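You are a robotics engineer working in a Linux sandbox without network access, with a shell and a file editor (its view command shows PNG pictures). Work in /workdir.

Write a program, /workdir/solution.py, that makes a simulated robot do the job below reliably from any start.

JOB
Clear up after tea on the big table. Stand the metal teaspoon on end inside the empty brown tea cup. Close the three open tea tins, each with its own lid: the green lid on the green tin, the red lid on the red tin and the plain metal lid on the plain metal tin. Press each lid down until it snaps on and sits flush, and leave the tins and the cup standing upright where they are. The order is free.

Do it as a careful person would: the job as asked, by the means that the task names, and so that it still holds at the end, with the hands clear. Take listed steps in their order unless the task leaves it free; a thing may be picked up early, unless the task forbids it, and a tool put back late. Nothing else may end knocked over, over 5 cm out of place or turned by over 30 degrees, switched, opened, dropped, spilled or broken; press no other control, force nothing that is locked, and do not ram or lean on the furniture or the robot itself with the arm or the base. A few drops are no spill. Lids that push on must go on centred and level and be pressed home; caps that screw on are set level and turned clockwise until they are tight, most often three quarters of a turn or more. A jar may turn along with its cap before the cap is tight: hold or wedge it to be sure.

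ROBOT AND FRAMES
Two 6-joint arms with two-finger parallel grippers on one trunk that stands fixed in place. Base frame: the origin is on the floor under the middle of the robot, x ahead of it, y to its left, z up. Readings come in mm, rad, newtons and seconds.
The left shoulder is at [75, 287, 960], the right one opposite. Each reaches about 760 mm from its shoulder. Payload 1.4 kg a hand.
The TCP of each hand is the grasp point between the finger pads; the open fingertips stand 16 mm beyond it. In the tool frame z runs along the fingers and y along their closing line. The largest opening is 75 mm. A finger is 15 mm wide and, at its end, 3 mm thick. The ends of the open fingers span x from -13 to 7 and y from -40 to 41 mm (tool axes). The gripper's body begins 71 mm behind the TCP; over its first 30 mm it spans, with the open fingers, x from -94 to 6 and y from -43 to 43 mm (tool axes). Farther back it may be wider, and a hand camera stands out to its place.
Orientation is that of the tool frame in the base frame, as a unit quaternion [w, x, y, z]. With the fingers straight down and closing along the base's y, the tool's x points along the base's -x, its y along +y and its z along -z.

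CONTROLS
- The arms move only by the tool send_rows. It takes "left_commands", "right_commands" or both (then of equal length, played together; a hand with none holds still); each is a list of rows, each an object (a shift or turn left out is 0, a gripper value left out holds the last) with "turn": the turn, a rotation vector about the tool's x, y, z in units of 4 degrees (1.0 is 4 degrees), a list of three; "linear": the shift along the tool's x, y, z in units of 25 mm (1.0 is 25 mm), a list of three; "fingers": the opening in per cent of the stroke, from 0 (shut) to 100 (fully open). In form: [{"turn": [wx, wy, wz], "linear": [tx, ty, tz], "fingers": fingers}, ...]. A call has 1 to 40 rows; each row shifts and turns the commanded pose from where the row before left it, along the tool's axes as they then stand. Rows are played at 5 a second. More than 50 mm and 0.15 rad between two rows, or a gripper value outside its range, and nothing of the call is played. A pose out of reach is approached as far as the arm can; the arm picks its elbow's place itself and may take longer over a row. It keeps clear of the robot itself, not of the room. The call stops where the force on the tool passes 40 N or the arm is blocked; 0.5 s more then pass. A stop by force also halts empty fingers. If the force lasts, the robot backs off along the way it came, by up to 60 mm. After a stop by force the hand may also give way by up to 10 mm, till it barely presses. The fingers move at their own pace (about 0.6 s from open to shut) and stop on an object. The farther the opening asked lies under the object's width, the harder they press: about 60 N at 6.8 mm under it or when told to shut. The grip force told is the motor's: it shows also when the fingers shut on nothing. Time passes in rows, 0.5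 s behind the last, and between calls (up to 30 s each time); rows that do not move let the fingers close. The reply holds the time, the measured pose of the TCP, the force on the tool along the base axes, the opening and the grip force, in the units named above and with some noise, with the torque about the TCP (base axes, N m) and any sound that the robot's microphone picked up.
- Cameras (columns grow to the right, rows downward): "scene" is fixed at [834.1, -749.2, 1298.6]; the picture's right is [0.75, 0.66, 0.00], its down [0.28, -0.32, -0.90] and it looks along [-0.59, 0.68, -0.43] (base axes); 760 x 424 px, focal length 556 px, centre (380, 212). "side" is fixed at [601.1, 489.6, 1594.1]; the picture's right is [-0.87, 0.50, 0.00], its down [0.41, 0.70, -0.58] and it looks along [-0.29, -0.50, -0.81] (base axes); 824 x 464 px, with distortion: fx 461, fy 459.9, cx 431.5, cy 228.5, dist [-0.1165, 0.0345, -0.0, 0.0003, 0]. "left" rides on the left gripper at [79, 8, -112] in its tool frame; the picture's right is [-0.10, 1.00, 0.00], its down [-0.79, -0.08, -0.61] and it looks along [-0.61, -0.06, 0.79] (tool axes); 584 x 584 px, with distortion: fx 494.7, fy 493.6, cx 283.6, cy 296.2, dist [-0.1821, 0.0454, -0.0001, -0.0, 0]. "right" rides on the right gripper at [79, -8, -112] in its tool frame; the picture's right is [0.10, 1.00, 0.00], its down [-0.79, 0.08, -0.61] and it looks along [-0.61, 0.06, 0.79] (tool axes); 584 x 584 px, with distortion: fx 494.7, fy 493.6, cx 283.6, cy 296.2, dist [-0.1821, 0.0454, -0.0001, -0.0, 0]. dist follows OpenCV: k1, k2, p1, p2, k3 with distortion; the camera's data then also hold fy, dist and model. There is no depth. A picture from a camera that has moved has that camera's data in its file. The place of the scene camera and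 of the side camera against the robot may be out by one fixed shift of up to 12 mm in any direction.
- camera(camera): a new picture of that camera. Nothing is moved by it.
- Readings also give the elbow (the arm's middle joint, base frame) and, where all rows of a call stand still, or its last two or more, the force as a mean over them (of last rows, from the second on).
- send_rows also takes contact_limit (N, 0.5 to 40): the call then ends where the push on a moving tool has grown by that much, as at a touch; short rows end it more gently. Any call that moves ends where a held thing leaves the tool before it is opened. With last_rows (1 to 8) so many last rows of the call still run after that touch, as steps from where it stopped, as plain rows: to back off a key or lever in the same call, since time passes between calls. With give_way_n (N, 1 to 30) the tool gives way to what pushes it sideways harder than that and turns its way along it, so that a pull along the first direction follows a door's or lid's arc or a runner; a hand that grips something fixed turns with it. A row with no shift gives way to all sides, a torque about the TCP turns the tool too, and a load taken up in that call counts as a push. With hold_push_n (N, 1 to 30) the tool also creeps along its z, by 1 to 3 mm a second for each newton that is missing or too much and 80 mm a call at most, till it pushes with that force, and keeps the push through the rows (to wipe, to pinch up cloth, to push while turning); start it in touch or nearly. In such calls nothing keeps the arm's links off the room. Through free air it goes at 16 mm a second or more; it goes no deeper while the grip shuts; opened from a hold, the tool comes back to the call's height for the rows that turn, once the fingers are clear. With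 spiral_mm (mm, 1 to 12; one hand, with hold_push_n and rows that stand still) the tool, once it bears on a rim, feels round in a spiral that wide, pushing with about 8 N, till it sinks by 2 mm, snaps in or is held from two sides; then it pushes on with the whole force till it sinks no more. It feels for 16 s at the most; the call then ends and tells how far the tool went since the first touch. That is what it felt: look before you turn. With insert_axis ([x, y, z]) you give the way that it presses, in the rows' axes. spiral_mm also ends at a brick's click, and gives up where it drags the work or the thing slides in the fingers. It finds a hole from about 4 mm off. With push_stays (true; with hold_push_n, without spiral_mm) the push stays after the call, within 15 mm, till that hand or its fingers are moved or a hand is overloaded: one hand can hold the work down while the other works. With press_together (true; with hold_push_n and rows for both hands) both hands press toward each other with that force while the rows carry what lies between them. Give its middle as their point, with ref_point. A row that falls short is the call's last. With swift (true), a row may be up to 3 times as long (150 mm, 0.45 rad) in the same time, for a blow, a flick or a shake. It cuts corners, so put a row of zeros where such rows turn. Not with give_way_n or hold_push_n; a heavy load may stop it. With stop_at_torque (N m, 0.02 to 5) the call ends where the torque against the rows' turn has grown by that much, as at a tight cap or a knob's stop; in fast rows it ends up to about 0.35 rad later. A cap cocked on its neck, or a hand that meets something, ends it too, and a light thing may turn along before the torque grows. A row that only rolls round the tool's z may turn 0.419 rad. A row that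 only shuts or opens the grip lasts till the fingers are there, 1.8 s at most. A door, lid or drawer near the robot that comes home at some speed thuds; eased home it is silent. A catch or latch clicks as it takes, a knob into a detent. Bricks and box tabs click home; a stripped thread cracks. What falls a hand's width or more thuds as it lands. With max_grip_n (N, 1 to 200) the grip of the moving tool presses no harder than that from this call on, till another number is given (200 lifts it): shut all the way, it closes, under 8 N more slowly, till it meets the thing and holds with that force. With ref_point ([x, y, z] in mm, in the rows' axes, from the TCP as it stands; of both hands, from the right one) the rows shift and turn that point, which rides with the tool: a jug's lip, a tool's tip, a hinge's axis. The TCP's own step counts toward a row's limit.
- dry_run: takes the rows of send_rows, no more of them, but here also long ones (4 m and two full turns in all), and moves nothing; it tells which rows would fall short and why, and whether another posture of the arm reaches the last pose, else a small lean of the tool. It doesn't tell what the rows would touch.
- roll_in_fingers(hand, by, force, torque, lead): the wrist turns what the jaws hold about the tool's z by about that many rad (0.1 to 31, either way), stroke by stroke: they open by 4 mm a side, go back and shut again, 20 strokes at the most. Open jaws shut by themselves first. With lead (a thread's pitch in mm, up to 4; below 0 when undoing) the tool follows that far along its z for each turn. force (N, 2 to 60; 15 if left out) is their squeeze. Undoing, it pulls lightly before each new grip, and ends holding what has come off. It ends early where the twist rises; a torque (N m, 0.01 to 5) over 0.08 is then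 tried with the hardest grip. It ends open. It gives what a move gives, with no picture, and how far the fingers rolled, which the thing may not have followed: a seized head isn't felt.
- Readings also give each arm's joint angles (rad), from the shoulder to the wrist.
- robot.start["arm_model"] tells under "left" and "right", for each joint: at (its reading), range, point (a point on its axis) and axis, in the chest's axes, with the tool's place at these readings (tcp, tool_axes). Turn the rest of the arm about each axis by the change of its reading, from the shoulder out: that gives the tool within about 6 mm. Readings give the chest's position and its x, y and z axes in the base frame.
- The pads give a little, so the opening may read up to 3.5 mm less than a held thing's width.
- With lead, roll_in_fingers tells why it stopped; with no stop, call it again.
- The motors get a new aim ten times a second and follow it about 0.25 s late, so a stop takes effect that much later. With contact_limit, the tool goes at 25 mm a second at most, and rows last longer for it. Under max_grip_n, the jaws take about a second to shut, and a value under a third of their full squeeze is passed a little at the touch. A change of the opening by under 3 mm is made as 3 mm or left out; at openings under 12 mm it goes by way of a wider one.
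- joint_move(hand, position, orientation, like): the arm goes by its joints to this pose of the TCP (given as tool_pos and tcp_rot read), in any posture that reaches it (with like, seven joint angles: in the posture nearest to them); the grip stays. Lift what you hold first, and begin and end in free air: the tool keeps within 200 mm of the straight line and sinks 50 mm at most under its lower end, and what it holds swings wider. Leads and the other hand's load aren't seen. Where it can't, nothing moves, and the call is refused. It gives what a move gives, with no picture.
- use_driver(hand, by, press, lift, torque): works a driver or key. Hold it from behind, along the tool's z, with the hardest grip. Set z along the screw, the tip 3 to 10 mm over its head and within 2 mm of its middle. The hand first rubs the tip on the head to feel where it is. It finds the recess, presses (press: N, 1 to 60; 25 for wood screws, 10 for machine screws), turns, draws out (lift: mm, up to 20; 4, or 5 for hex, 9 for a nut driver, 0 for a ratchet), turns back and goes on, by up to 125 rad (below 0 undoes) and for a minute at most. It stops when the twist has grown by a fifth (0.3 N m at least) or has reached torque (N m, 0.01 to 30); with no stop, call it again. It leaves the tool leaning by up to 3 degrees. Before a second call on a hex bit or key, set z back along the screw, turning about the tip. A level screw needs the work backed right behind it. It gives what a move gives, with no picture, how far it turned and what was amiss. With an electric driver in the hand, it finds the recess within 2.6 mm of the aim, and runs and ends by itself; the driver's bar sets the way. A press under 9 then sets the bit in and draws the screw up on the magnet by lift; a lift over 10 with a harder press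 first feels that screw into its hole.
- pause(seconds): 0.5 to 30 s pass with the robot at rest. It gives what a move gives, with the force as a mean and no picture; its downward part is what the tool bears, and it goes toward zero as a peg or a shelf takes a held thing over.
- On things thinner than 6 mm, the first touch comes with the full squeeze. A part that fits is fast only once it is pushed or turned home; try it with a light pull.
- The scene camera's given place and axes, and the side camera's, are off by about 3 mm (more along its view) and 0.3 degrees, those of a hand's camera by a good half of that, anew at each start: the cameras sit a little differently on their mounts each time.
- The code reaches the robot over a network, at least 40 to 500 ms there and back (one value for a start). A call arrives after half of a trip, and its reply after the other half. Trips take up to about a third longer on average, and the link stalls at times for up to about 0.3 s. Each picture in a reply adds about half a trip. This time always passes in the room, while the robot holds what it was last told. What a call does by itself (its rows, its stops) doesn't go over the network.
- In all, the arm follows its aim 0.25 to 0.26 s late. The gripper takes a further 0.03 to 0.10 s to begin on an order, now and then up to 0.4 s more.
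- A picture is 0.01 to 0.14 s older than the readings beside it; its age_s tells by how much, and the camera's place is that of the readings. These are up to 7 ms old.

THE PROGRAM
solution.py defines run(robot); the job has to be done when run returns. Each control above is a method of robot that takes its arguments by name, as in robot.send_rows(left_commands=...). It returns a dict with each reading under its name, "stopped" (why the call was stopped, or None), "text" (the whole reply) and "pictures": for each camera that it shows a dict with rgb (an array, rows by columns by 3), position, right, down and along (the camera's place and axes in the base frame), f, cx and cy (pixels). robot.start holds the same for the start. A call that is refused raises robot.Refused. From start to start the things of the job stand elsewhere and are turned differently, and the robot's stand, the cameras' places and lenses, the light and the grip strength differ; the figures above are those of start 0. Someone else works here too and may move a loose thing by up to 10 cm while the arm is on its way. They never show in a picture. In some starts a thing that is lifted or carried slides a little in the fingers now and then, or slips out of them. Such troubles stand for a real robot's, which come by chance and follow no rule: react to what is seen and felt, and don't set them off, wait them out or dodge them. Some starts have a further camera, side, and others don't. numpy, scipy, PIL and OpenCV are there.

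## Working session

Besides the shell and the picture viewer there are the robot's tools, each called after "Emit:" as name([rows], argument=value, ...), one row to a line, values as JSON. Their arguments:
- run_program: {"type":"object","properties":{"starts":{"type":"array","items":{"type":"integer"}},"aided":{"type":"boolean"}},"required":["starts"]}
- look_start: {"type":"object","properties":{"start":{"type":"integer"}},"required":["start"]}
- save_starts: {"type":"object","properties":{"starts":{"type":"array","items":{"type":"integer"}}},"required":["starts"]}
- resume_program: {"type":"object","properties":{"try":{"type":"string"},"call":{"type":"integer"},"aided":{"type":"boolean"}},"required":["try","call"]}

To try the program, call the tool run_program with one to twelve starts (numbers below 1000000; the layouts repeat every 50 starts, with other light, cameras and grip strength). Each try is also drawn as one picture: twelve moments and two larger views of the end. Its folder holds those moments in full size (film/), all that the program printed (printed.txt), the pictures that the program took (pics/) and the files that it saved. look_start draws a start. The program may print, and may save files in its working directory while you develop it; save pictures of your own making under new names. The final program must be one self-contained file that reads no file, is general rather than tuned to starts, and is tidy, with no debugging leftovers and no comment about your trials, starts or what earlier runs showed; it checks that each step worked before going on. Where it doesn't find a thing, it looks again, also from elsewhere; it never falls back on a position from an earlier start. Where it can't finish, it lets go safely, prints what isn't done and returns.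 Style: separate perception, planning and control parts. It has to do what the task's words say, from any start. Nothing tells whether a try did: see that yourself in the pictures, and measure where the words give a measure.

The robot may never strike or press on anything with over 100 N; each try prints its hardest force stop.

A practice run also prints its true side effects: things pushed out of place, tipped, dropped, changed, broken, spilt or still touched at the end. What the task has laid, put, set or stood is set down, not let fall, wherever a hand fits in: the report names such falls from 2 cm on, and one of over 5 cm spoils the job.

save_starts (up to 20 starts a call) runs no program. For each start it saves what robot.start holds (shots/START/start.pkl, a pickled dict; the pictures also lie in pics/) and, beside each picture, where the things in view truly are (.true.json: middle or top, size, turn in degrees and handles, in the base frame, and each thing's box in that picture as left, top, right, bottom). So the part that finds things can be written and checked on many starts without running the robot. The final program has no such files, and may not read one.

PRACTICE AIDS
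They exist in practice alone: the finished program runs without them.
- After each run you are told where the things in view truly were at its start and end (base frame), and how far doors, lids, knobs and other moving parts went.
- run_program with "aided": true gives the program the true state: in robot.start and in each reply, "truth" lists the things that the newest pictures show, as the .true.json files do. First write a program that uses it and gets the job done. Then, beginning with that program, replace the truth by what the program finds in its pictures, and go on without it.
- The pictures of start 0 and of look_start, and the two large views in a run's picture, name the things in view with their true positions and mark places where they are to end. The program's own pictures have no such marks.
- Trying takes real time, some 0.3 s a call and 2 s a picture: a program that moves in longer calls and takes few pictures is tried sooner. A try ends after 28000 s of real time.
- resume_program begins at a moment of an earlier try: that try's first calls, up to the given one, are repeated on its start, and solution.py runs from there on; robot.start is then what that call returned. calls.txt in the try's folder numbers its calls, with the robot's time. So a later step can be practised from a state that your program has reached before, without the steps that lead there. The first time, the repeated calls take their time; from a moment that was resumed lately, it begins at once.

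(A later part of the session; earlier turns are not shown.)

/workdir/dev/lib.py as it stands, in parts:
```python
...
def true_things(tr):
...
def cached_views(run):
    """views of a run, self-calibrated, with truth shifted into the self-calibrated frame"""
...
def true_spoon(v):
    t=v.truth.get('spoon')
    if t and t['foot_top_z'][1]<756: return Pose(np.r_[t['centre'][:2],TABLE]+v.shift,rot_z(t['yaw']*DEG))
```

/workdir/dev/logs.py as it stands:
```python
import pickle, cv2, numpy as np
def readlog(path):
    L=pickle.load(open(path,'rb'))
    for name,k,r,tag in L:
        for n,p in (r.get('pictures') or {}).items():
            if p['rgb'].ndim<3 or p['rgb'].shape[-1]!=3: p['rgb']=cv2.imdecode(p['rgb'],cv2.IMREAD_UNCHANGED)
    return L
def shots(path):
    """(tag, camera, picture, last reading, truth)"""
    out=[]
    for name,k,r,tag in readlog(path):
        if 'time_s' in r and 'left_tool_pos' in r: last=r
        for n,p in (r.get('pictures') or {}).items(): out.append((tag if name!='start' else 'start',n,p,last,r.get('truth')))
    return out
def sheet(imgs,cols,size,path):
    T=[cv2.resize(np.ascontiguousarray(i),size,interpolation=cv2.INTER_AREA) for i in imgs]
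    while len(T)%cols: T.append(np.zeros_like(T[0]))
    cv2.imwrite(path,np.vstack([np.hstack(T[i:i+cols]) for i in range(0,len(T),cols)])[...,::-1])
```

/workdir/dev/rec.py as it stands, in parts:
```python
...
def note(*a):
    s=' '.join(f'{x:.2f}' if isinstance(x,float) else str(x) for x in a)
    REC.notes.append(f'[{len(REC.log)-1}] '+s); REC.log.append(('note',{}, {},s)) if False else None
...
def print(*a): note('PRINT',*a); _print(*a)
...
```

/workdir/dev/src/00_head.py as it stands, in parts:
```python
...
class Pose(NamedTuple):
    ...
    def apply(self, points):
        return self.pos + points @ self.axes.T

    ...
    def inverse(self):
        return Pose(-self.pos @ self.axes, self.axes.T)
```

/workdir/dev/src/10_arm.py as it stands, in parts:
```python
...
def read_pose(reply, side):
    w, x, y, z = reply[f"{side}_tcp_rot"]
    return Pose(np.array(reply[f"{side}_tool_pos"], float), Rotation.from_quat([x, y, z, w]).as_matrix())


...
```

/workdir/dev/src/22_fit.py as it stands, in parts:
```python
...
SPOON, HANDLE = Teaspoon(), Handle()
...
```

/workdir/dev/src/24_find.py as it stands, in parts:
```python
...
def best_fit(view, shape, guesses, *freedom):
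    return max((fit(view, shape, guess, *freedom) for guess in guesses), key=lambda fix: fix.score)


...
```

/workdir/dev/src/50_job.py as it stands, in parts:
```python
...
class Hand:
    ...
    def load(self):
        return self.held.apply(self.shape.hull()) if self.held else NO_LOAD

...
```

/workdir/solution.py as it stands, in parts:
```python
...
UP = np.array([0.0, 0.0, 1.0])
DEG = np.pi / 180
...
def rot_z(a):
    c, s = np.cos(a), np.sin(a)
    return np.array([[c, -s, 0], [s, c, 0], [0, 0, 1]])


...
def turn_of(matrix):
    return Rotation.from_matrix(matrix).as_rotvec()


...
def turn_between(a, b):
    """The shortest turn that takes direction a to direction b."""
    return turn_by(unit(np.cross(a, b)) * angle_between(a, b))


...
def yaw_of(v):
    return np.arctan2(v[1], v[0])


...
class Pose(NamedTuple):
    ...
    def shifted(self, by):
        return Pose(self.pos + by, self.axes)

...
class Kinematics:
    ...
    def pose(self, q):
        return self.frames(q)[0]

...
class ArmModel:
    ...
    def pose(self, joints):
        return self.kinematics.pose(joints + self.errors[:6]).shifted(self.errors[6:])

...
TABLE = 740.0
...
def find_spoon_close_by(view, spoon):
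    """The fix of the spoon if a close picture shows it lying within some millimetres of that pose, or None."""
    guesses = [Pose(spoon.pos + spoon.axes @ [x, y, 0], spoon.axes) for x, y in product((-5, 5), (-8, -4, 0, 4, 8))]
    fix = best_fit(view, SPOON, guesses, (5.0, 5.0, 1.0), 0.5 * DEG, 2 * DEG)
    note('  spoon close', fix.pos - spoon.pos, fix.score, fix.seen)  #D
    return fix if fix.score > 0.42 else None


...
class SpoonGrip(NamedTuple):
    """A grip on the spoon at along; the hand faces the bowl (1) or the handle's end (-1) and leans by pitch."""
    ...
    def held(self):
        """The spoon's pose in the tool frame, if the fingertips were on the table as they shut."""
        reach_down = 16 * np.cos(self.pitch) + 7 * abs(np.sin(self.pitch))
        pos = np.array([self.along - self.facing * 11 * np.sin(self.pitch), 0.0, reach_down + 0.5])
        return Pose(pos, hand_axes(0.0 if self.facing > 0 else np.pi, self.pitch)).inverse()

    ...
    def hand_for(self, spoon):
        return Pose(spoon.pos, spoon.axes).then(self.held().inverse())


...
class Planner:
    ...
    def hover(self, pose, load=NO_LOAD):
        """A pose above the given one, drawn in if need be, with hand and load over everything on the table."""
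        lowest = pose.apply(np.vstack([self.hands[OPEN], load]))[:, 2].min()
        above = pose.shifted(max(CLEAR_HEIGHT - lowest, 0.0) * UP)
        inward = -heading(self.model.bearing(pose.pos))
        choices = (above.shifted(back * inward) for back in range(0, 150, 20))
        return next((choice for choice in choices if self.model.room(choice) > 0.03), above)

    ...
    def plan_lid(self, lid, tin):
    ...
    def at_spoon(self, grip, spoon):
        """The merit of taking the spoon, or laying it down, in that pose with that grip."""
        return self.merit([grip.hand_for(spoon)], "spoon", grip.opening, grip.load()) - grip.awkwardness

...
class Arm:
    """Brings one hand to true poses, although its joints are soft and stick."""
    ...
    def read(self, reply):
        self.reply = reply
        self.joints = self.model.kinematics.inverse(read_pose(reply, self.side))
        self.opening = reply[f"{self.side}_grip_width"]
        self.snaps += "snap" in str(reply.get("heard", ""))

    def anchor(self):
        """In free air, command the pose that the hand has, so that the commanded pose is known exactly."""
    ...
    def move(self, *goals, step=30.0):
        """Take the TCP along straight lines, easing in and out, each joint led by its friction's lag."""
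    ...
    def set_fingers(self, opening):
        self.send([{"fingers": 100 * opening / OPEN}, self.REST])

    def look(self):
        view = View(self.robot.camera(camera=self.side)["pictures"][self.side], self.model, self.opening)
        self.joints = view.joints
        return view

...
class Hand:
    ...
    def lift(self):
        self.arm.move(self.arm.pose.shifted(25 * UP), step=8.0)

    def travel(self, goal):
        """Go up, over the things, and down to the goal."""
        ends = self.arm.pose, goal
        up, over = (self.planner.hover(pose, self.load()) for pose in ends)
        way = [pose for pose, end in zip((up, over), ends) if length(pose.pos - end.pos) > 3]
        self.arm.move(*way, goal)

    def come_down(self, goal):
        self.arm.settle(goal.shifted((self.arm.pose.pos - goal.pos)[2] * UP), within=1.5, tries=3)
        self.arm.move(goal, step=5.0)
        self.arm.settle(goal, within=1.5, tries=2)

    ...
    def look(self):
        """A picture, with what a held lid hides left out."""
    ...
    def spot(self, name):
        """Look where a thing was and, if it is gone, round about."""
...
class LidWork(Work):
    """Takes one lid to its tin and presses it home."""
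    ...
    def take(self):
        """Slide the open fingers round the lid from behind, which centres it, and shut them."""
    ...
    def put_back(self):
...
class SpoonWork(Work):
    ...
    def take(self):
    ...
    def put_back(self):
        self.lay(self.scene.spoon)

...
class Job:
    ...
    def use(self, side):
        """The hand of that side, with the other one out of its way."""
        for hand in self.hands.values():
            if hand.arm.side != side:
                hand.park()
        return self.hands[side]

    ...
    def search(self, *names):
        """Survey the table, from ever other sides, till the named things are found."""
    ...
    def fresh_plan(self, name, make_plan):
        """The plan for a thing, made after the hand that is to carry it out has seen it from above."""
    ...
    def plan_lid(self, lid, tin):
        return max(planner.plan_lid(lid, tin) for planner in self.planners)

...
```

View /tmp/s1.png

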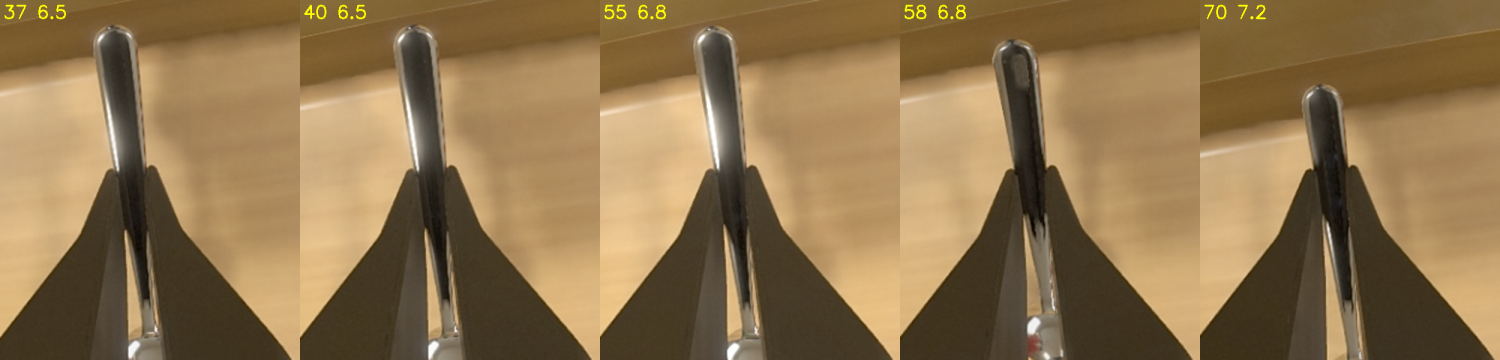

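```bash
cd /workdir && cat > dev/x2.py <<'E'

def _exp(robot):
    job=Job(robot); sc=job.scene
    for h in job.hands.values(): h.arm.anchor()
    job.search('spoon','cup')
    hand=job.use('left'); arm=hand.arm; hand.spot('spoon'); home=Pose(sc.spoon.pos*[1,1,0]+TABLE*UP,rot_z(yaw_of(sc.spoon.axes[:,0])))
    def truth():
        for t in arm.reply.get('truth') or []:
            if t['name']=='teaspoon' and 'size' in t: return t
    off=home.pos-np.r_[truth()['centre'][:2],TABLE]
    C=list(product((8,24),(-42,-28,-18,-8),(200,32)))*2; np.random.default_rng(1).shuffle(C)
    arm.set_fingers(28); hand.travel(SpoonGrip(1,.3,-28).hand_for(home).shifted(40*UP))
    for pitch,along,F in C:
        grip=SpoonGrip(1,pitch*DEG,along); o=[]
        try:
            t=truth(); sc.spoon=Pose(np.r_[t['centre'][:2],TABLE]+off,rot_z(t['yaw']*DEG))
            if hand.planner.at_spoon(grip,sc.spoon)<-6: note('EXP unreachable'); continue
            arm.move(grip.hand_for(sc.spoon).shifted(30*UP))
            fix=find_spoon_close_by(hand.look(),sc.spoon)
            if fix: sc.spoon=Pose(np.append(fix.pos[:2],TABLE),rot_z(yaw_of(fix.axes[:,0])))
            g=grip.hand_for(sc.spoon); hand.come_down(g.shifted(-3*UP)); o+=[f'z{(arm.pose.pos-g.pos)[2]:.1f}',f"tilt{truth().get('tilt')}"]
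            arm.read(robot.send_rows(left_commands=[{'fingers':0},Arm.REST,Arm.REST],max_grip_n=F)); o+=[arm.opening,arm.reply['left_grip_force']]
            hand.lift(); o+=[truth().get('tilt')]
            g=grip.hand_for(home)
            for _ in range(2):
                arm.move(*[g.shifted(np.array(d)) for d in ([0,0,75],[0,0,25],[0,30,60],[0,-30,30],[0,0,75],[0,0,25])],step=45.); o+=['/',arm.opening,truth().get('tilt')]
            arm.move(g,step=8.)
        except Setback as e: o.append('SLIP' if 'left the tool' in str(e) else str(e)[:40])
        arm.set_fingers(28); hand.lift()
        note('EXP',pitch,along,F,*o)
_run=_exp
E
cat dev/src/*.py dev/rec.py dev/x2.py > solution.py
```

```text
(no output)
```

Emit:
run_program(starts=[13,18,26], aided=true)

```text
start 13: the program ran to its end; ended at 617 s after 345 calls; force stops 0; side effects: teaspoon on the floor; picture: runs/017_start13/film.png
truly, at the start (base frame, mm): tea caddy middle [558.0, -209.0, 794.0], turned -165.0 degrees; tea caddy middle [533.0, 86.0, 794.0], turned 125.0 degrees; tea tin middle [539.0, -72.0, 805.0], turned 98.0 degrees; teaspoon middle [377.0, 14.0, 747.0], turned -5.0 degrees; brown tea cup middle [487.0, 245.0, 779.0], turned -20.0 degrees; tea caddy lid middle [400.0, 140.0, 754.0], turned 90.0 degrees; tea tin lid middle [390.0, -120.0, 754.0], turned 90.0 degrees; tea caddy lid middle [400.0, -240.0, 754.0], turned 90.0 degrees
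truly, at the end (base frame, mm): tea caddy middle [558.0, -209.0, 794.0], turned -165.0 degrees; tea caddy middle [533.0, 86.0, 794.0], turned 125.0 degrees; tea tin middle [539.0, -72.0, 805.0], turned 98.0 degrees; teaspoon middle [440.0, -199.0, 7.0], turned -76.0 degrees; brown tea cup middle [487.0, 245.0, 779.0], turned -20.0 degrees; tea caddy lid middle [400.0, 140.0, 754.0], turned 90.0 degrees; tea tin lid middle [390.0, -120.0, 754.0], turned 90.0 degrees; tea caddy lid middle [400.0, -240.0, 754.0], turned 90.0 degrees; green tea cup middle [650.0, -60.0, 779.0], turned 90.0 degrees; sesame mortar middle [680.0, 90.0, 772.0], turned 90.0 degrees; pestle middle [680.0, 196.0, 753.0], turned 91.0 degrees; takoyaki griddle switch middle [611.0, -340.0, 770.0], turned to -0.0 degrees (shut 0.0, open 20.0); coffee mill crank middle [690.0, 253.0, 907.0], turned to -0.0 degrees (shut 0.0, open 360.0)
truly, parts that move: coffee mill crank turns from 0 (shut) to 360 (open) degrees: -0 at the start, -0 to -0 on the way, -0 at the end; coffee mill drawer slides from 0 (shut) to 70 (open) mm: -0 at the start, -0 to -0 on the way, -0 at the end; pickle press screw turns from 0 (shut) to 2160 (open) degrees: 0 at the start, 0 to 0 on the way, 0 at the end; pickle press spindle slides from 0 (shut) to 121 (open) mm: 0 at the start, 0 to 0 on the way, 0 at the end; pickle press plate slides from 0 (shut) to 25 (open) mm: -0 at the start, -0 to -0 on the way, -0 at the end; kitchen timer start key slides from 0 (shut) to 3 (open) mm: -0 at the start, -0 to -0 on the way, -0 at the end; takoyaki griddle switch turns from 0 (shut) to 20 (open) degrees: -0 at the start, -0 to -0 on the way, -0 at the end

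start 18: the program ran to its end; ended at 974 s after 484 calls; force stops 0; side effects: none; picture: runs/017_start18/film.png
truly, at the start (base frame, mm): tea caddy middle [504.0, -198.0, 794.0], turned -20.0 degrees; tea caddy middle [523.0, 121.0, 794.0], turned -96.0 degrees; tea tin middle [526.0, -64.0, 805.0], turned -157.0 degrees; teaspoon middle [388.0, -20.0, 747.0], turned 4.0 degrees; brown tea cup middle [522.0, 244.0, 779.0], turned -14.0 degrees; tea caddy lid middle [400.0, 140.0, 754.0], turned 90.0 degrees; tea tin lid middle [390.0, -120.0, 754.0], turned 90.0 degrees; tea caddy lid middle [400.0, -240.0, 754.0], turned 90.0 degrees; takoyaki griddle switch middle [611.0, -340.0, 770.0], turned to -0.0 degrees (shut 0.0, open 20.0)
truly, at the end (base frame, mm): tea caddy middle [504.0, -198.0, 794.0], turned -20.0 degrees; tea caddy middle [523.0, 121.0, 794.0], turned -96.0 degrees; tea tin middle [526.0, -64.0, 805.0], turned -157.0 degrees; teaspoon middle [372.0, -4.0, 747.0], turned 22.0 degrees; brown tea cup middle [522.0, 244.0, 779.0], turned -14.0 degrees; tea tin lid middle [390.0, -120.0, 754.0], turned 90.0 degrees; tea caddy lid middle [400.0, 140.0, 754.0], turned 90.0 degrees; tea caddy lid middle [400.0, -240.0, 754.0], turned 90.0 degrees; green tea cup middle [650.0, -60.0, 779.0], turned 90.0 degrees; sesame mortar middle [680.0, 90.0, 772.0], turned 90.0 degrees; pestle middle [680.0, 196.0, 753.0], turned 91.0 degrees; takoyaki griddle switch middle [611.0, -340.0, 770.0], turned to -0.0 degrees (shut 0.0, open 20.0); takoyaki griddle middle [700.0, -270.0, 775.0], turned -90.0 degrees; coffee mill crank middle [690.0, 253.0, 907.0], turned to -0.0 degrees (shut 0.0, open 360.0)
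truly, parts that move: takoyaki griddle switch turns from 0 (shut) to 20 (open) degrees: -0 at the start, -0 to -0 on the way, -0 at the end; coffee mill crank turns from 0 (shut) to 360 (open) degrees: -0 at the start, -0 to -0 on the way, -0 at the end; coffee mill drawer slides from 0 (shut) to 70 (open) mm: -0 at the start, -0 to -0 on the way, -0 at the end; pickle press screw turns from 0 (shut) to 2160 (open) degrees: 0 at the start, 0 to 0 on the way, 0 at the end; pickle press spindle slides from 0 (shut) to 121 (open) mm: 0 at the start, 0 to 0 on the way, 0 at the end; pickle press plate slides from 0 (shut) to 25 (open) mm: -0 at the start, -0 to -0 on the way, -0 at the end; kitchen timer start key slides from 0 (shut) to 3 (open) mm: -0 at the start, -0 to -0 on the way, -0 at the end; portable gas stove gas pointer turns from 0 (shut) to 60 (open) degrees: -0 at the start, -0 to -0 on the way, -0 at the end

start 26: the program ran to its end; ended at 985 s after 490 calls; force stops 0; side effects: none; picture: runs/017_start26/film.png
truly, at the start (base frame, mm): tea caddy middle [533.0, -329.0, 794.0], turned -150.0 degrees; tea caddy middle [529.0, 30.0, 794.0], turned 15.0 degrees; tea tin middle [531.0, -122.0, 805.0], turned 100.0 degrees; teaspoon middle [395.0, 2.0, 747.0], turned 21.0 degrees; brown tea cup middle [570.0, 282.0, 779.0], turned -156.0 degrees; tea caddy lid middle [400.0, 90.0, 754.0], turned 90.0 degrees; tea caddy lid middle [400.0, -290.0, 754.0], turned 90.0 degrees; tea tin lid middle [390.0, -170.0, 754.0], turned 90.0 degrees
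truly, at the end (base frame, mm): tea caddy middle [533.0, -329.0, 794.0], turned -150.0 degrees; tea caddy middle [529.0, 30.0, 794.0], turned 15.0 degrees; tea tin middle [531.0, -122.0, 805.0], turned 100.0 degrees; teaspoon middle [389.0, -5.0, 747.0], turned 22.0 degrees; brown tea cup middle [570.0, 282.0, 779.0], turned -156.0 degrees; tea caddy lid middle [400.0, 90.0, 754.0], turned 90.0 degrees; tea tin lid middle [390.0, -170.0, 754.0], turned 90.0 degrees; tea caddy lid middle [400.0, -290.0, 754.0], turned 90.0 degrees; green tea cup middle [650.0, -110.0, 779.0], turned 90.0 degrees; sesame mortar middle [680.0, 40.0, 772.0], turned 90.0 degrees; pestle middle [680.0, 146.0, 753.0], turned 91.0 degrees; coffee mill crank middle [690.0, 203.0, 907.0], turned to -0.0 degrees (shut 0.0, open 360.0); coffee mill drawer middle [680.0, 260.0, 765.0], slid to -0.0 (shut 0.0, open 70.0); coffee mill middle [690.0, 260.0, 808.0], turned -90.0 degrees; takoyaki griddle switch middle [611.0, -390.0, 770.0], turned to -0.0 degrees (shut 0.0, open 20.0); takoyaki griddle middle [700.0, -320.0, 775.0], turned -90.0 degrees
truly, parts that move: takoyaki griddle switch turns from 0 (shut) to 20 (open) degrees: -0 at the start, -0 to -0 on the way, -0 at the end; coffee mill crank turns from 0 (shut) to 360 (open) degrees: -0 at the start, -0 to -0 on the way, -0 at the end; coffee mill drawer slides from 0 (shut) to 70 (open) mm: -0 at the start, -0 to -0 on the way, -0 at the end; pickle press screw turns from 0 (shut) to 2160 (open) degrees: 0 at the start, 0 to 0 on the way, 0 at the end; pickle press spindle slides from 0 (shut) to 121 (open) mm: 0 at the start, 0 to 0 on the way, 0 at the end; pickle press plate slides from 0 (shut) to 25 (open) mm: -0 at the start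, -0 to -0 on the way, -0 at the end
```

```bash
cd /workdir; for r in runs/017*; do grep "EXP\|Error" $r/notes.txt | sed "s/.*EXP//; s/$/ ${r: -2}/; s/\([0-9]\.[0-9]\)0/\1/g" | cut -c1-170; done | sort -k2,2n -k3,3n -k1,1n
```

```text
 8 -42 32 z-0.1 tilt13 7.2 45.7 13 SLIP 13
 8 -42 32 z0.0 tilt4 7.2 46.4 4 / 7.2 3 / 7.2 3 13
 8 -42 32 z0.7 tilt13 7.9 39.0 13 / 7.9 13 / 7.9 13 18
 8 -42 32 z1.7 tilt18 7.9 33.1 20 / 7.8 20 / 7.8 20 18
 8 -42 32 z1.8 tilt13 7.3 42.5 12 / 7.3 13 / 7.3 13 26
 8 -42 32 z2.1 tilt0 7.5 45.6 2 / 7.5 1 / 7.5 0 26
 24 -42 32 z0.3 tilt0 7.2 46.8 1 SLIP 13
 24 -42 32 z0.5 tilt1 7.2 29.0 5 / 7.2 6 / 7.2 7 13
 24 -42 32 z1.1 tilt13 7.2 39.8 13 / 7.2 13 / 7.2 14 18
 24 -42 32 z1.2 tilt13 1.6 31.4 86 / 1.6 86 / 1.6 86 18
 24 -42 32 z2.3 tilt13 7.0 46.9 13 / 6.8 14 / 6.8 14 26
 24 -42 32 z2.4 tilt18 7.0 33.8 19 / 7.0 19 / 7.0 19 26
 8 -42 200 z-0.4 tilt7 7.2 57.2 9 / 7.2 8 / 7.2 8 13
 8 -42 200 z0.8 tilt5 7.2 56.8 3 / 6.8 3 / 6.8 4 13
 8 -42 200 z1.6 tilt18 7.7 51.0 20 / 7.7 20 / 7.7 20 18
 8 -42 200 z1.7 tilt18 7.7 50.7 21 / 7.7 21 / 7.7 21 18
 8 -42 200 z2.3 tilt13 7.5 59.4 13 / 7.7 13 / 7.7 13 26
 8 -42 200 z2.3 tilt18 7.7 58.8 18 / 7.7 18 / 7.7 18 26
 24 -42 200 z-0.0 tilt18 1.7 51.2 93 / 1.7 93 / 1.7 93 18
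 24 -42 200 z0.2 tilt13 6.8 57.2 5 / 6.8 5 / 6.8 4 13
 24 -42 200 z0.2 tilt5 6.8 57.0 14 / 6.8 15 / 6.8 18 13
 24 -42 200 z1.1 tilt13 7.3 51.0 5 / 7.2 5 / 7.2 5 18
 24 -42 200 z2.2 tilt18 6.8 59.1 20 / 6.8 20 / 6.8 20 26
 24 -42 200 z2.4 tilt18 6.8 59.4 19 / 6.8 19 / 6.8 19 26
 8 -28 32 z0.6 tilt3 6.5 48.6 3 / 6.5 4 / 6.5 4 13
 8 -28 32 z1.4 tilt13 7.0 40.2 13 / 7.0 14 / 7.0 14 18
 8 -28 32 z1.8 tilt5 7.0 39.7 4 / 7.0 4 / 7.0 4 18
 8 -28 32 z2.0 tilt13 6.4 49.5 12 / 6.4 12 / 6.4 13 26
 8 -28 32 z2.3 tilt3 6.8 34.5 1 / 6.8 1 / 6.8 1 26
 24 -28 32 z0.4 tilt18 6.1 35.3 20 / 6.1 21 / 6.1 21 13
 24 -28 32 z1.0 tilt18 6.2 39.7 92 / 1.8 92 / 1.8 92 18
 24 -28 32 z1.9 tilt0 6.6 32.2 1 / 6.6 1 / 6.6 1 26
 24 -28 32 z2.0 tilt5 6.4 42.3 21 / 1.4 93 / 1.4 93 18
 24 -28 32 z2.1 tilt3 6.6 31.4 3 / 6.6 3 / 6.6 2 26
 8 -28 200 z0.8 tilt6 6.5 57.0 6 / 6.5 6 / 6.5 7 13
 8 -28 200 z1.5 tilt13 6.8 50.8 13 / 6.8 13 / 6.8 14 18
 8 -28 200 z2.1 tilt13 6.7 51.1 13 / 6.7 13 / 6.7 14 18
 8 -28 200 z2.2 tilt13 6.6 58.6 13 / 6.6 14 / 6.6 14 26
 8 -28 200 z2.5 tilt18 6.2 58.5 17 / 6.2 16 / 6.2 16 26
 24 -28 200 z0.1 tilt1 6.5 57.2 6 / 6.5 6 / 6.5 10 13
 24 -28 200 z0.4 tilt0 6.5 56.7 3 / 6.5 3 / 6.5 3 13
 24 -28 200 z1.1 tilt0 6.5 51.0 7 / 6.5 7 / 6.5 7 18
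 24 -28 200 z1.2 tilt13 6.5 51.1 9 / 6.5 9 / 6.5 9 18
 24 -28 200 z2.1 tilt0 6.4 58.6 2 / 6.4 1 / 6.4 1 26
 24 -28 200 z2.1 tilt13 6.2 58.8 14 / 5.9 15 / 5.9 15 26
 8 -18 32 z0.3 tilt10 6.1 34.8 9 / 6.1 10 / 6.1 9 13
 8 -18 32 z0.6 tilt3 6.1 33.6 SLIP 13
 8 -18 32 z1.8 tilt0 6.0 31.7 18 / 6.0 18 / 6.0 18 18
 8 -18 32 z1.8 tilt18 6.4 42.0 22 / 6.4 23 / 1.6 93 18
 8 -18 32 z1.9 tilt0 5.9 50.8 2 / 5.9 2 / 5.9 1 26
 8 -18 32 z2.0 tilt18 6.2 31.8 18 / 6.2 18 / 6.2 18 26
 24 -18 32 z0.5 tilt3 5.7 34.3 SLIP 13
 24 -18 32 z0.8 tilt13 6.6 39.1 17 / 1.4 87 / 1.4 87 18
 24 -18 32 z1.3 tilt5 2.2 31.6 91 / 2.2 93 / 2.2 93 18
 24 -18 32 z2.0 tilt5 6.4 29.1 3 / 6.2 3 / 6.2 3 26
 24 -18 32 z2.1 tilt13 6.2 31.3 1 / 6.2 1 / 6.2 2 26
 8 -18 200 z0.9 tilt6 6.1 57.3 6 SLIP 13
 8 -18 200 z1.0 tilt10 5.7 56.9 10 / 5.7 10 / 5.7 10 13
 8 -18 200 z1.5 tilt13 6.6 51.1 13 / 6.6 14 / 6.5 14 18
 8 -18 200 z1.8 tilt13 6.2 51.1 12 / 6.2 12 / 6.2 12 18
 8 -18 200 z2.0 tilt13 5.7 58.9 13 / 5.7 14 / 5.7 14 26
 8 -18 200 z2.5 tilt18 6.4 59.5 18 / 6.4 18 / 6.4 18 26
 24 -18 200 z0.0 tilt3 5.3 57.3 10 / 5.3 11 / 5.3 11 13
 24 -18 200 z0.0 tilt6 5.7 56.9 8 / 5.7 8 / 5.7 8 13
 24 -18 200 z1.1 tilt18 5.8 51.2 22 / 5.8 23 / 1.6 93 18
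 24 -18 200 z1.2 tilt5 5.8 51.3 12 / 5.8 12 / 5.8 12 18
 24 -18 200 z1.7 tilt0 5.7 59.5 1 / 5.7 1 / 5.7 1 26
 24 -18 200 z2.1 tilt13 5.5 59.7 12 / 5.5 13 / 5.5 13 26
 8 -8 32 z0.7 tilt10 5.3 34.6 12 / 5.3 12 / 5.3 12 13
 8 -8 32 z0.7 tilt11 5.3 34.8 6 / 5.3 6 / 5.3 6 13
 8 -8 32 z1.4 tilt18 5.5 31.5 18 / 5.5 19 / 5.5 18 18
 8 -8 32 z1.4 tilt18 5.6 30.7 18 / 5.6 18 / 5.6 18 18
 8 -8 32 z1.9 tilt0 5.7 32.0 1 / 5.5 2 / 5.5 2 26
 8 -8 32 z1.9 tilt13 6.2 33.3 12 / 5.9 13 / 5.9 14 26
 24 -8 32 z0.3 tilt2 5.3 35.4 8 / 5.3 8 / 5.3 8 13
 24 -8 32 z1.2 tilt0 5.5 31.0 0 / 5.5 1 / 5.5 1 18
 24 -8 32 z1.3 tilt5 5.3 31.4 23 / 2.0 93 / 2.0 93 18
 24 -8 32 z1.9 tilt13 6.2 31.9 12 / 5.7 13 / 5.7 13 26
 24 -8 32 z2.0 tilt0 5.7 33.1 14 / 5.5 13 / 5.5 13 26
 8 -8 200 z1.4 tilt18 5.8 51.4 19 / 5.8 19 / 5.8 19 18
 8 -8 200 z1.7 tilt0 5.8 51.5 4 / 5.8 4 / 5.8 4 18
 8 -8 200 z1.9 tilt18 5.5 58.6 19 / 5.3 18 / 5.3 18 26
 8 -8 200 z2.1 tilt5 5.3 59.0 6 / 5.3 5 / 5.3 5 26
 24 -8 200 z0.3 tilt6 4.9 57.1 10 / 4.9 10 / 4.9 10 13
 24 -8 200 z1.0 tilt13 5.8 50.9 4 / 5.8 3 / 5.8 3 18
 24 -8 200 z1.2 tilt18 2.0 51.2 91 / 2.0 92 / 2.0 92 18
 24 -8 200 z1.8 tilt13 5.3 59.2 10 / 5.1 10 / 5.1 10 26
 24 -8 200 z2.0 tilt13 5.7 59.2 12 / 5.5 13 / 5.5 14 26
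 unreachable 13
 unreachable 13
 unreachable 13
 unreachable 13
 unreachable 13
 unreachable 13
 unreachable 13
 unreachable 13
```

```bash
cd /workdir && python - <<'E'
exec(open('/workdir/dev/lib.py').read())
L=pickle.load(open('/workdir/runs/017_start13/log.pkl','rb'))
for i,(n,k,r,_) in enumerate(L):
    if r.get('stopped'):
        for q in (i-1,i,i+1):
            r=L[q][2]; t=true_things(r.get('truth') or []).get('spoon')
            print(q,len(L[q][1].get('left_commands',[])),r.get('time_s'),r.get('left_tool_pos'),r.get('left_grip_width'),r.get('left_grip_force'),t and (t['centre'],t.get('tilt'),t.get('yaw')),r.get('heard') or '',(r.get('stopped') or '')[:20])
        print()
E
for s in 8 12 13 9 10 14; do echo $s $(grep "held\|round" runs/014_start$s/notes.txt | sed 's/.*held/h/; s/.*round.*/R/; s/\] \[.*/]/' | tr -d '\n' | tr -s ' '); done
```

```text
104 3 189.2 [348.9, -0.3, 760.5] 5.7 34.3 ([371.0, 10.0, 747.0], 17, -3.0)  
105 6 190.7 [348.2, -0.3, 785.0] 1.1 0.0 ([360.0, 11.0, 746.0], 18, -4.0)  stopped in row 6 (le
106 2 191.9 [347.8, -0.5, 784.5] 28.1 0.0 ([360.0, 11.0, 746.0], 18, -4.0)  

129 6 231.0 [321.1, 10.5, 779.5] 7.2 46.1 ([369.0, 22.0, 767.0], 13, -2.0)  
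130 20 232.9 [329.1, 4.8, 822.0] 0.0 43.9 ([338.0, 11.0, 742.0], 11, 13.0)  stopped in row 4 (le
131 2 234.1 [329.0, 4.7, 822.1] 28.1 0.1 ([338.0, 11.0, 742.0], 11, 13.0)  

153 3 271.9 [347.0, 3.0, 757.1] 6.1 33.6 ([369.0, 11.0, 747.0], 3, -6.0)  
154 6 274.2 [345.7, 3.4, 779.9] 0.0 43.5 ([358.0, 13.0, 745.0], 7, -8.0)  stopped in row 6 (le
155 2 275.4 [345.6, 3.3, 779.9] 28.1 0.0 ([358.0, 13.0, 745.0], 7, -8.0)  

288 6 517.4 [352.1, 1.2, 781.0] 6.1 57.2 ([374.0, 11.0, 768.0], 6, -4.0)  
289 20 518.9 [353.1, 4.2, 822.4] 0.0 41.5 ([344.0, 12.0, 744.0], 10, -5.0)  stopped in row 4 (le
290 2 520.0 [353.0, 4.0, 822.7] 28.1 0.0 ([344.0, 12.0, 744.0], 10, -5.0)  

342 6 612.7 [324.6, 3.9, 784.2] 7.2 46.8 ([373.0, 11.0, 769.0], 1, -6.0)  
343 23 614.4 [321.8, 6.3, 812.2] 0.0 44.0 ([314.0, 7.0, 717.0], 63, -19.0)  stopped in row 6 (le
344 2 615.6 [322.0, 6.3, 812.6] 28.1 0.0 ([428.0, -203.0, 14.0], 61, -83.0) thud, thud 

8 Rh [-1.3 -1.4 -4.8]h [-1.3 -1.4 -5.1]Rh [-2.9 -0.7 -5.1]h [-3. -0.7 -5.1]Rh [-4.4 -1.4 -5.3]h [-4.4 -1.4 -5.3]h thing left the tool; the commanded pose is now the measured one Noneh thing left the tool; the commanded pose is now the measured one
12 Rh [-2.6 -0.9 -4.6]h [-2.8 -0.7 -3.8]h [-2.8 -0.7 -3.9]h [-2.5 -0.7 -4.8]h [-2.5 -0.8 -4.8]h [-2.5 -0.8 -4.8]Rh [-0.6 -0.7 -6.2]h [-0.5 -0.6 -6.9]Rh [-4.7 -0.1 -0.8]h [-4.6 -0.1 -1.4]h thing left the tool; the commanded pose is now the measured one Noneh thing left the tool; the commanded pose is now the measured oneh thing left the tool; the commanded pose is now the measured one thudh thing left the tool; the commanded pose is now the measured one
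13 Rh [-0.8 -0.2 -4.9]h [-0.8 -0.1 -4.7]Rh [-1. 0. -4.6]h [-0.9 0.2 -4.7]Rh [-2.1 -1.5 -4.9]h [-2. -1.4 -5.1]
9 Rh [-3.8 -0.2 -4.6]h [-3.7 -0.1 -4.8]Rh [-5.8 1. -4. ]h [-5.7 1. -4.2]Rh [-2.2 -0.1 -5.7]h [-2.2 -0. -5.8]
10 Rh [-2.7 1.7 -5.5]h [-2.7 1.8 -5.5]Rh [-2.8 1.7 -4.6]h [-2.8 1.8 -4.7]Rh [-4.2 -0. -3.8]h [-4.1 0. -4. ]
14 Rh [-2.1 -0.1 -4.1]h [-2. -0. -4.3]Rh [-2.2 0.1 -3.8]h [-2.2 0.2 -3.9]Rh [-1.6 0. -4.4]h [-1.6 0. -4.5]
```

```bash
cd /workdir && cat > dev/x3.py <<'E'

def _exp(robot):
    job=Job(robot); sc=job.scene
    for h in job.hands.values(): h.arm.anchor()
    job.search('spoon',*sc.shapes)
    for c in ('red','green','metal'):
      lid,tin=c+' lid',c+' tin'
      for rep in range(5):
        o=[]
        try:
            job.search(lid)
            plan=job.fresh_plan(lid,lambda: job.plan_lid(lid,tin)); hand=job.use(plan.side)
            with LidWork(hand,lid,tin,plan) as w:
                w.take(); h0=hand.held; o.append(hand.arm.opening)
                hand.travel(hand.planner.hover(hand.arm.pose,hand.load())); hand.look(); o+=[hand.held.pos-h0.pos,np.degrees(turn_of(turn_between(h0.axes[:,2],hand.held.axes[:,2])))]
                w.put_back()
        except Setback as e: o.append(str(e)[:60])
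        note('EXP',c,*o)
_run=_exp
E
cat dev/src/*.py dev/rec.py dev/x3.py > solution.py
```

```text
(no output)
```

Emit:
run_program(starts=[13,12], aided=true)

```text
start 13: the program ran to its end; ended at 602 s after 366 calls; force stops 0; side effects: none; picture: runs/018_start13/film.png
truly, at the start (base frame, mm): tea caddy middle [558.0, -209.0, 794.0], turned -165.0 degrees; tea caddy middle [533.0, 86.0, 794.0], turned 125.0 degrees; tea tin middle [539.0, -72.0, 805.0], turned 98.0 degrees; teaspoon middle [377.0, 14.0, 747.0], turned -5.0 degrees; brown tea cup middle [487.0, 245.0, 779.0], turned -20.0 degrees; tea caddy lid middle [400.0, 140.0, 754.0], turned 90.0 degrees; tea tin lid middle [390.0, -120.0, 754.0], turned 90.0 degrees; tea caddy lid middle [400.0, -240.0, 754.0], turned 90.0 degrees
truly, at the end (base frame, mm): tea caddy middle [558.0, -209.0, 794.0], turned -165.0 degrees; tea caddy middle [533.0, 86.0, 794.0], turned 125.0 degrees; tea tin middle [539.0, -72.0, 805.0], turned 98.0 degrees; teaspoon middle [377.0, 14.0, 747.0], turned -5.0 degrees; brown tea cup middle [487.0, 245.0, 779.0], turned -20.0 degrees; tea tin lid middle [397.0, -124.0, 754.0], turned 89.0 degrees; tea caddy lid middle [399.0, -246.0, 754.0], turned 88.0 degrees; tea caddy lid middle [403.0, 143.0, 754.0], turned 88.0 degrees; green tea cup middle [650.0, -60.0, 779.0], turned 90.0 degrees; takoyaki griddle switch middle [611.0, -340.0, 770.0], turned to -0.0 degrees (shut 0.0, open 20.0); takoyaki griddle middle [700.0, -270.0, 775.0], turned -90.0 degrees; sesame mortar middle [680.0, 90.0, 772.0], turned 90.0 degrees; pickle press screw middle [680.0, 571.0, 980.0], turned to 0.0 degrees (shut 0.0, open 2160.0); kitchen timer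 middle [450.0, 835.0, 915.0], turned -180.0 degrees; pickle press spindle middle [680.0, 580.0, 947.0], slid to 0.0 (shut 0.0, open 121.0); kitchen timer start key middle [416.0, 859.0, 930.0], slid to -0.0 (shut 0.0, open 3.0)
truly, parts that move: coffee mill crank turns from 0 (shut) to 360 (open) degrees: -0 at the start, -0 to -0 on the way, -0 at the end; coffee mill drawer slides from 0 (shut) to 70 (open) mm: -0 at the start, -0 to -0 on the way, -0 at the end; pickle press screw turns from 0 (shut) to 2160 (open) degrees: 0 at the start, 0 to 0 on the way, 0 at the end; pickle press spindle slides from 0 (shut) to 121 (open) mm: 0 at the start, 0 to 0 on the way, 0 at the end; pickle press plate slides from 0 (shut) to 25 (open) mm: -0 at the start, -0 to -0 on the way, -0 at the end; kitchen timer start key slides from 0 (shut) to 3 (open) mm: -0 at the start, -0 to -0 on the way, -0 at the end; takoyaki griddle switch turns from 0 (shut) to 20 (open) degrees: -0 at the start, -0 to -0 on the way, -0 at the end

start 12: the program ran to its end; ended at 713 s after 381 calls; force stops 0; side effects: none; picture: runs/018_start12/film.png
truly, at the start (base frame, mm): tea caddy middle [579.0, -144.0, 794.0], turned -143.0 degrees; tea caddy middle [571.0, 159.0, 794.0], turned -34.0 degrees; tea tin middle [535.0, -22.0, 805.0], turned 165.0 degrees; teaspoon middle [430.0, 108.0, 747.0], turned -166.0 degrees; brown tea cup middle [447.0, 285.0, 779.0], turned -96.0 degrees; tea caddy lid middle [450.0, 190.0, 754.0], turned 90.0 degrees; tea tin lid middle [440.0, -70.0, 754.0], turned 90.0 degrees; tea caddy lid middle [450.0, -190.0, 754.0], turned 90.0 degrees
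truly, at the end (base frame, mm): tea caddy middle [579.0, -144.0, 794.0], turned -143.0 degrees; tea caddy middle [571.0, 159.0, 794.0], turned -34.0 degrees; tea tin middle [535.0, -22.0, 805.0], turned 165.0 degrees; teaspoon middle [430.0, 108.0, 747.0], turned -166.0 degrees; brown tea cup middle [449.0, 289.0, 779.0], turned -95.0 degrees; tea tin lid middle [453.0, -59.0, 754.0], turned 86.0 degrees; tea caddy lid middle [458.0, -187.0, 754.0], turned 96.0 degrees; tea caddy lid middle [446.0, 198.0, 754.0], turned 59.0 degrees; green tea cup middle [700.0, -10.0, 779.0], turned 90.0 degrees; takoyaki griddle switch middle [661.0, -290.0, 770.0], turned to -0.0 degrees (shut 0.0, open 20.0); takoyaki griddle middle [750.0, -220.0, 775.0], turned -90.0 degrees; sesame mortar middle [730.0, 140.0, 772.0], turned 90.0 degrees; pestle middle [730.0, 246.0, 753.0], turned 91.0 degrees
truly, parts that move: coffee mill crank turns from 0 (shut) to 360 (open) degrees: -0 at the start, -0 to -0 on the way, -0 at the end; coffee mill drawer slides from 0 (shut) to 70 (open) mm: -0 at the start, -0 to -0 on the way, -0 at the end; pickle press screw turns from 0 (shut) to 2160 (open) degrees: 0 at the start, 0 to 0 on the way, 0 at the end; pickle press spindle slides from 0 (shut) to 121 (open) mm: 0 at the start, 0 to 0 on the way, 0 at the end; takoyaki griddle switch turns from 0 (shut) to 20 (open) degrees: -0 at the start, -0 to -0 on the way, -0 at the end; portable gas stove cartridge lever slides from 0 (shut) to 30 (open) mm: 0 at the start, 0 to 0 on the way, 0 at the end
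```

```bash
cd /workdir; for r in runs/018*; do echo $r; grep "EXP\|Error" $r/notes.txt | sed "s/EXP//" | tr -s ' ' | cut -c1-110; done
```

```text
runs/018_start12
[43] red 72.50 [-0.8 -0.1 0.6] [ 0.2 -0.1 -0.1]
[66] red 72.20 [ 0. 0.8 -0. ] [-0. -0. 0.]
[90] red 72.50 [-0. 0.7 0. ] [ 0.1 -0. -0. ]
[123] red 72.20 [ 0. -0. -0.1] [-0. -0. 0.]
[150] red 72.50 [-0.4 0.6 -0.1] [ 0.1 -0.1 -0.1]
[172] green 71.80 [ 0.7 -0.8 -1.5] [ 0. 1.5 -0. ]
[196] green 71.80 [ 0.1 0.4 -0.4] [ 0.3 0.1 -0.2]
[221] green 71.80 [ 0.1 0.5 -1.6] [ 0.1 1.4 -0.1]
[242] green 71.80 [ 0.1 -0.8 -0.3] [ 0.3 0. -0.2]
[267] green 71.80 [-0.1 -0.3 -0.1] [ 0.3 -0. -0.2]
[285] metal 70.70 [0.1 0.2 0. ] [ 0.1 -0.1 -0. ]
[309] metal 70.70 [ 0.1 -1.8 -0.2] [-0.4 -0.2 0.2]
[335] metal 71.00 [-0.1 -1.6 0.1] [-0.5 -0.5 0.3]
[357] metal 70.30 [ 1.5 -1.2 1.3] [ 0.7 -5.9 -0.4]
[381] metal 70.30 [ 0.5 -0. -0.8] [ 0.7 -0.5 -0.5]
runs/018_start13
[46] red 73.30 [-0. 0.3 -0.1] [-0. -0.1 0. ]
[69] red 73.30 [-0. -0.1 0.1] [-0.1 -0.1 0. ]
[90] red 73.30 [0. 0.2 0.1] [-0.1 -0. 0. ]
[113] red 73.30 [-0.1 0.3 -0. ] [-0. -0. 0.]
[136] red 73.00 [ 0.1 -0. -0.1] [ 0.1 -0. -0. ]
[158] green 72.20 [ 0.3 -0.9 -1.1] [ 0.1 1. -0.1]
[178] green 72.20 [ 0. -0.2 -0.3] [-0.1 0.1 0.1]
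[202] green 72.20 [ 0.3 -0.4 -1.3] [ 0.1 1.1 -0.1]
[221] green 72.20 [ 0.2 -0.8 -1.4] [-0.2 1.2 0.1]
[244] green 71.80 [-0.1 -0.3 0.3] [ 0.7 -0.6 -0.4]
[266] metal 71.10 [-0.1 -0.7 -0.2] [ 0.1 0.1 -0. ]
[290] metal 71.10 [ 0. -1.1 -0.2] [ 0.4 -0. -0.2]
[315] metal 71.10 [-1.5 -0.7 1. ] [ 0.8 -0. -0.4]
[340] metal 71.10 [ 0.7 -1. -1. ] [ 0.4 -2.4 -0.2]
[366] metal 70.70 [ 0.1 -0.2 -0.4] [-0. 0.4 0. ]
```

```bash
cd /workdir && cat > dev/t34.py <<'E'
exec(open('/workdir/dev/lib.py').read())
for run in sys.argv[1:]:
    run=os.path.basename(run); V=cached_views(run); L=pickle.load(open(f'/workdir/runs/{run}/log.pkl','rb')); o=[]
    for v in V:
        T=true_spoon(v)
        if T is None or not 25<v.opening<35 or v.eye[2]>930: continue
        cl=[i for i in range(v.i,min(v.i+9,len(L))) if L[i][1].get(v.arm+'_commands',[{}])[0].get('fingers')==0]
        if not cl: continue
        H=v.model.pose(v.model.kinematics.inverse(read_pose(L[cl[0]][2],v.arm))); tip=H.apply(np.array([[7,0,16.],[-7,0,16]]))[:,2].min()-TABLE
        G=[Pose(T.pos+T.axes@[x,y,0],T.axes) for x,y in product((-5,5),(-8,-4,0,4,8))]
        a=best_fit(v,SPOON,G,(5.,5.,1.),.5*DEG,2*DEG); b=best_fit(v,SPOON,G,(6.,6.,5.),1.*DEG,2*DEG)
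        o.append((tip,b.pos[2]-TABLE,a.score,b.score,((a.pos-T.pos)@T.axes)[0],((b.pos-T.pos)@T.axes)[0]))
    o=np.array(o); print(run,len(o),o if len(o)<5 else (o.mean(0),o.std(0),o[:,2:4].min(0)))
E
python dev/t34.py runs/017* runs/01[456]_start12 runs/014_start8 runs/014_start1[679]
```

```text
017_start13 12 (array([ 0.51, -1.24,  0.73,  0.74,  3.65,  4.41]), array([0.26, 0.57, 0.06, 0.06, 0.71, 0.9 ]), array([0.65, 0.64]))
017_start18 9 (array([ 2.01, -0.17,  0.72,  0.73,  4.06,  4.4 ]), array([0.45, 0.53, 0.03, 0.03, 0.53, 1.  ]), array([0.68, 0.69]))
017_start26 11 (array([2.39, 0.05, 0.77, 0.77, 3.31, 3.38]), array([0.18, 0.85, 0.04, 0.04, 1.7 , 1.53]), array([0.69, 0.7 ]))
014_start12 2 [[ 7.1   1.52  0.53  0.57 -7.66 -6.68]
 [ 4.12 -1.7   0.68  0.7  -0.45  1.41]]
015_start12 1 [[ 6.91  0.61  0.56  0.56 -9.81 -9.74]]
016_start12 0 []
014_start8 2 [[ 5.52  0.66  0.71  0.72  0.66  0.74]
 [ 2.26 -0.19  0.74  0.73  1.91  4.29]]
014_start16 1 [[ 2.47  1.69  0.62  0.66 -1.37 -0.6 ]]
014_start17 2 [[ 2.21 -1.21  0.72  0.73  0.84  4.46]
 [ 4.61  0.11  0.75  0.75  4.62  4.47]]
014_start19 2 [[ 4.62  1.44  0.59  0.6  -4.86 -4.2 ]
 [ 4.24 -1.73  0.74  0.73  0.82  3.52]]
```

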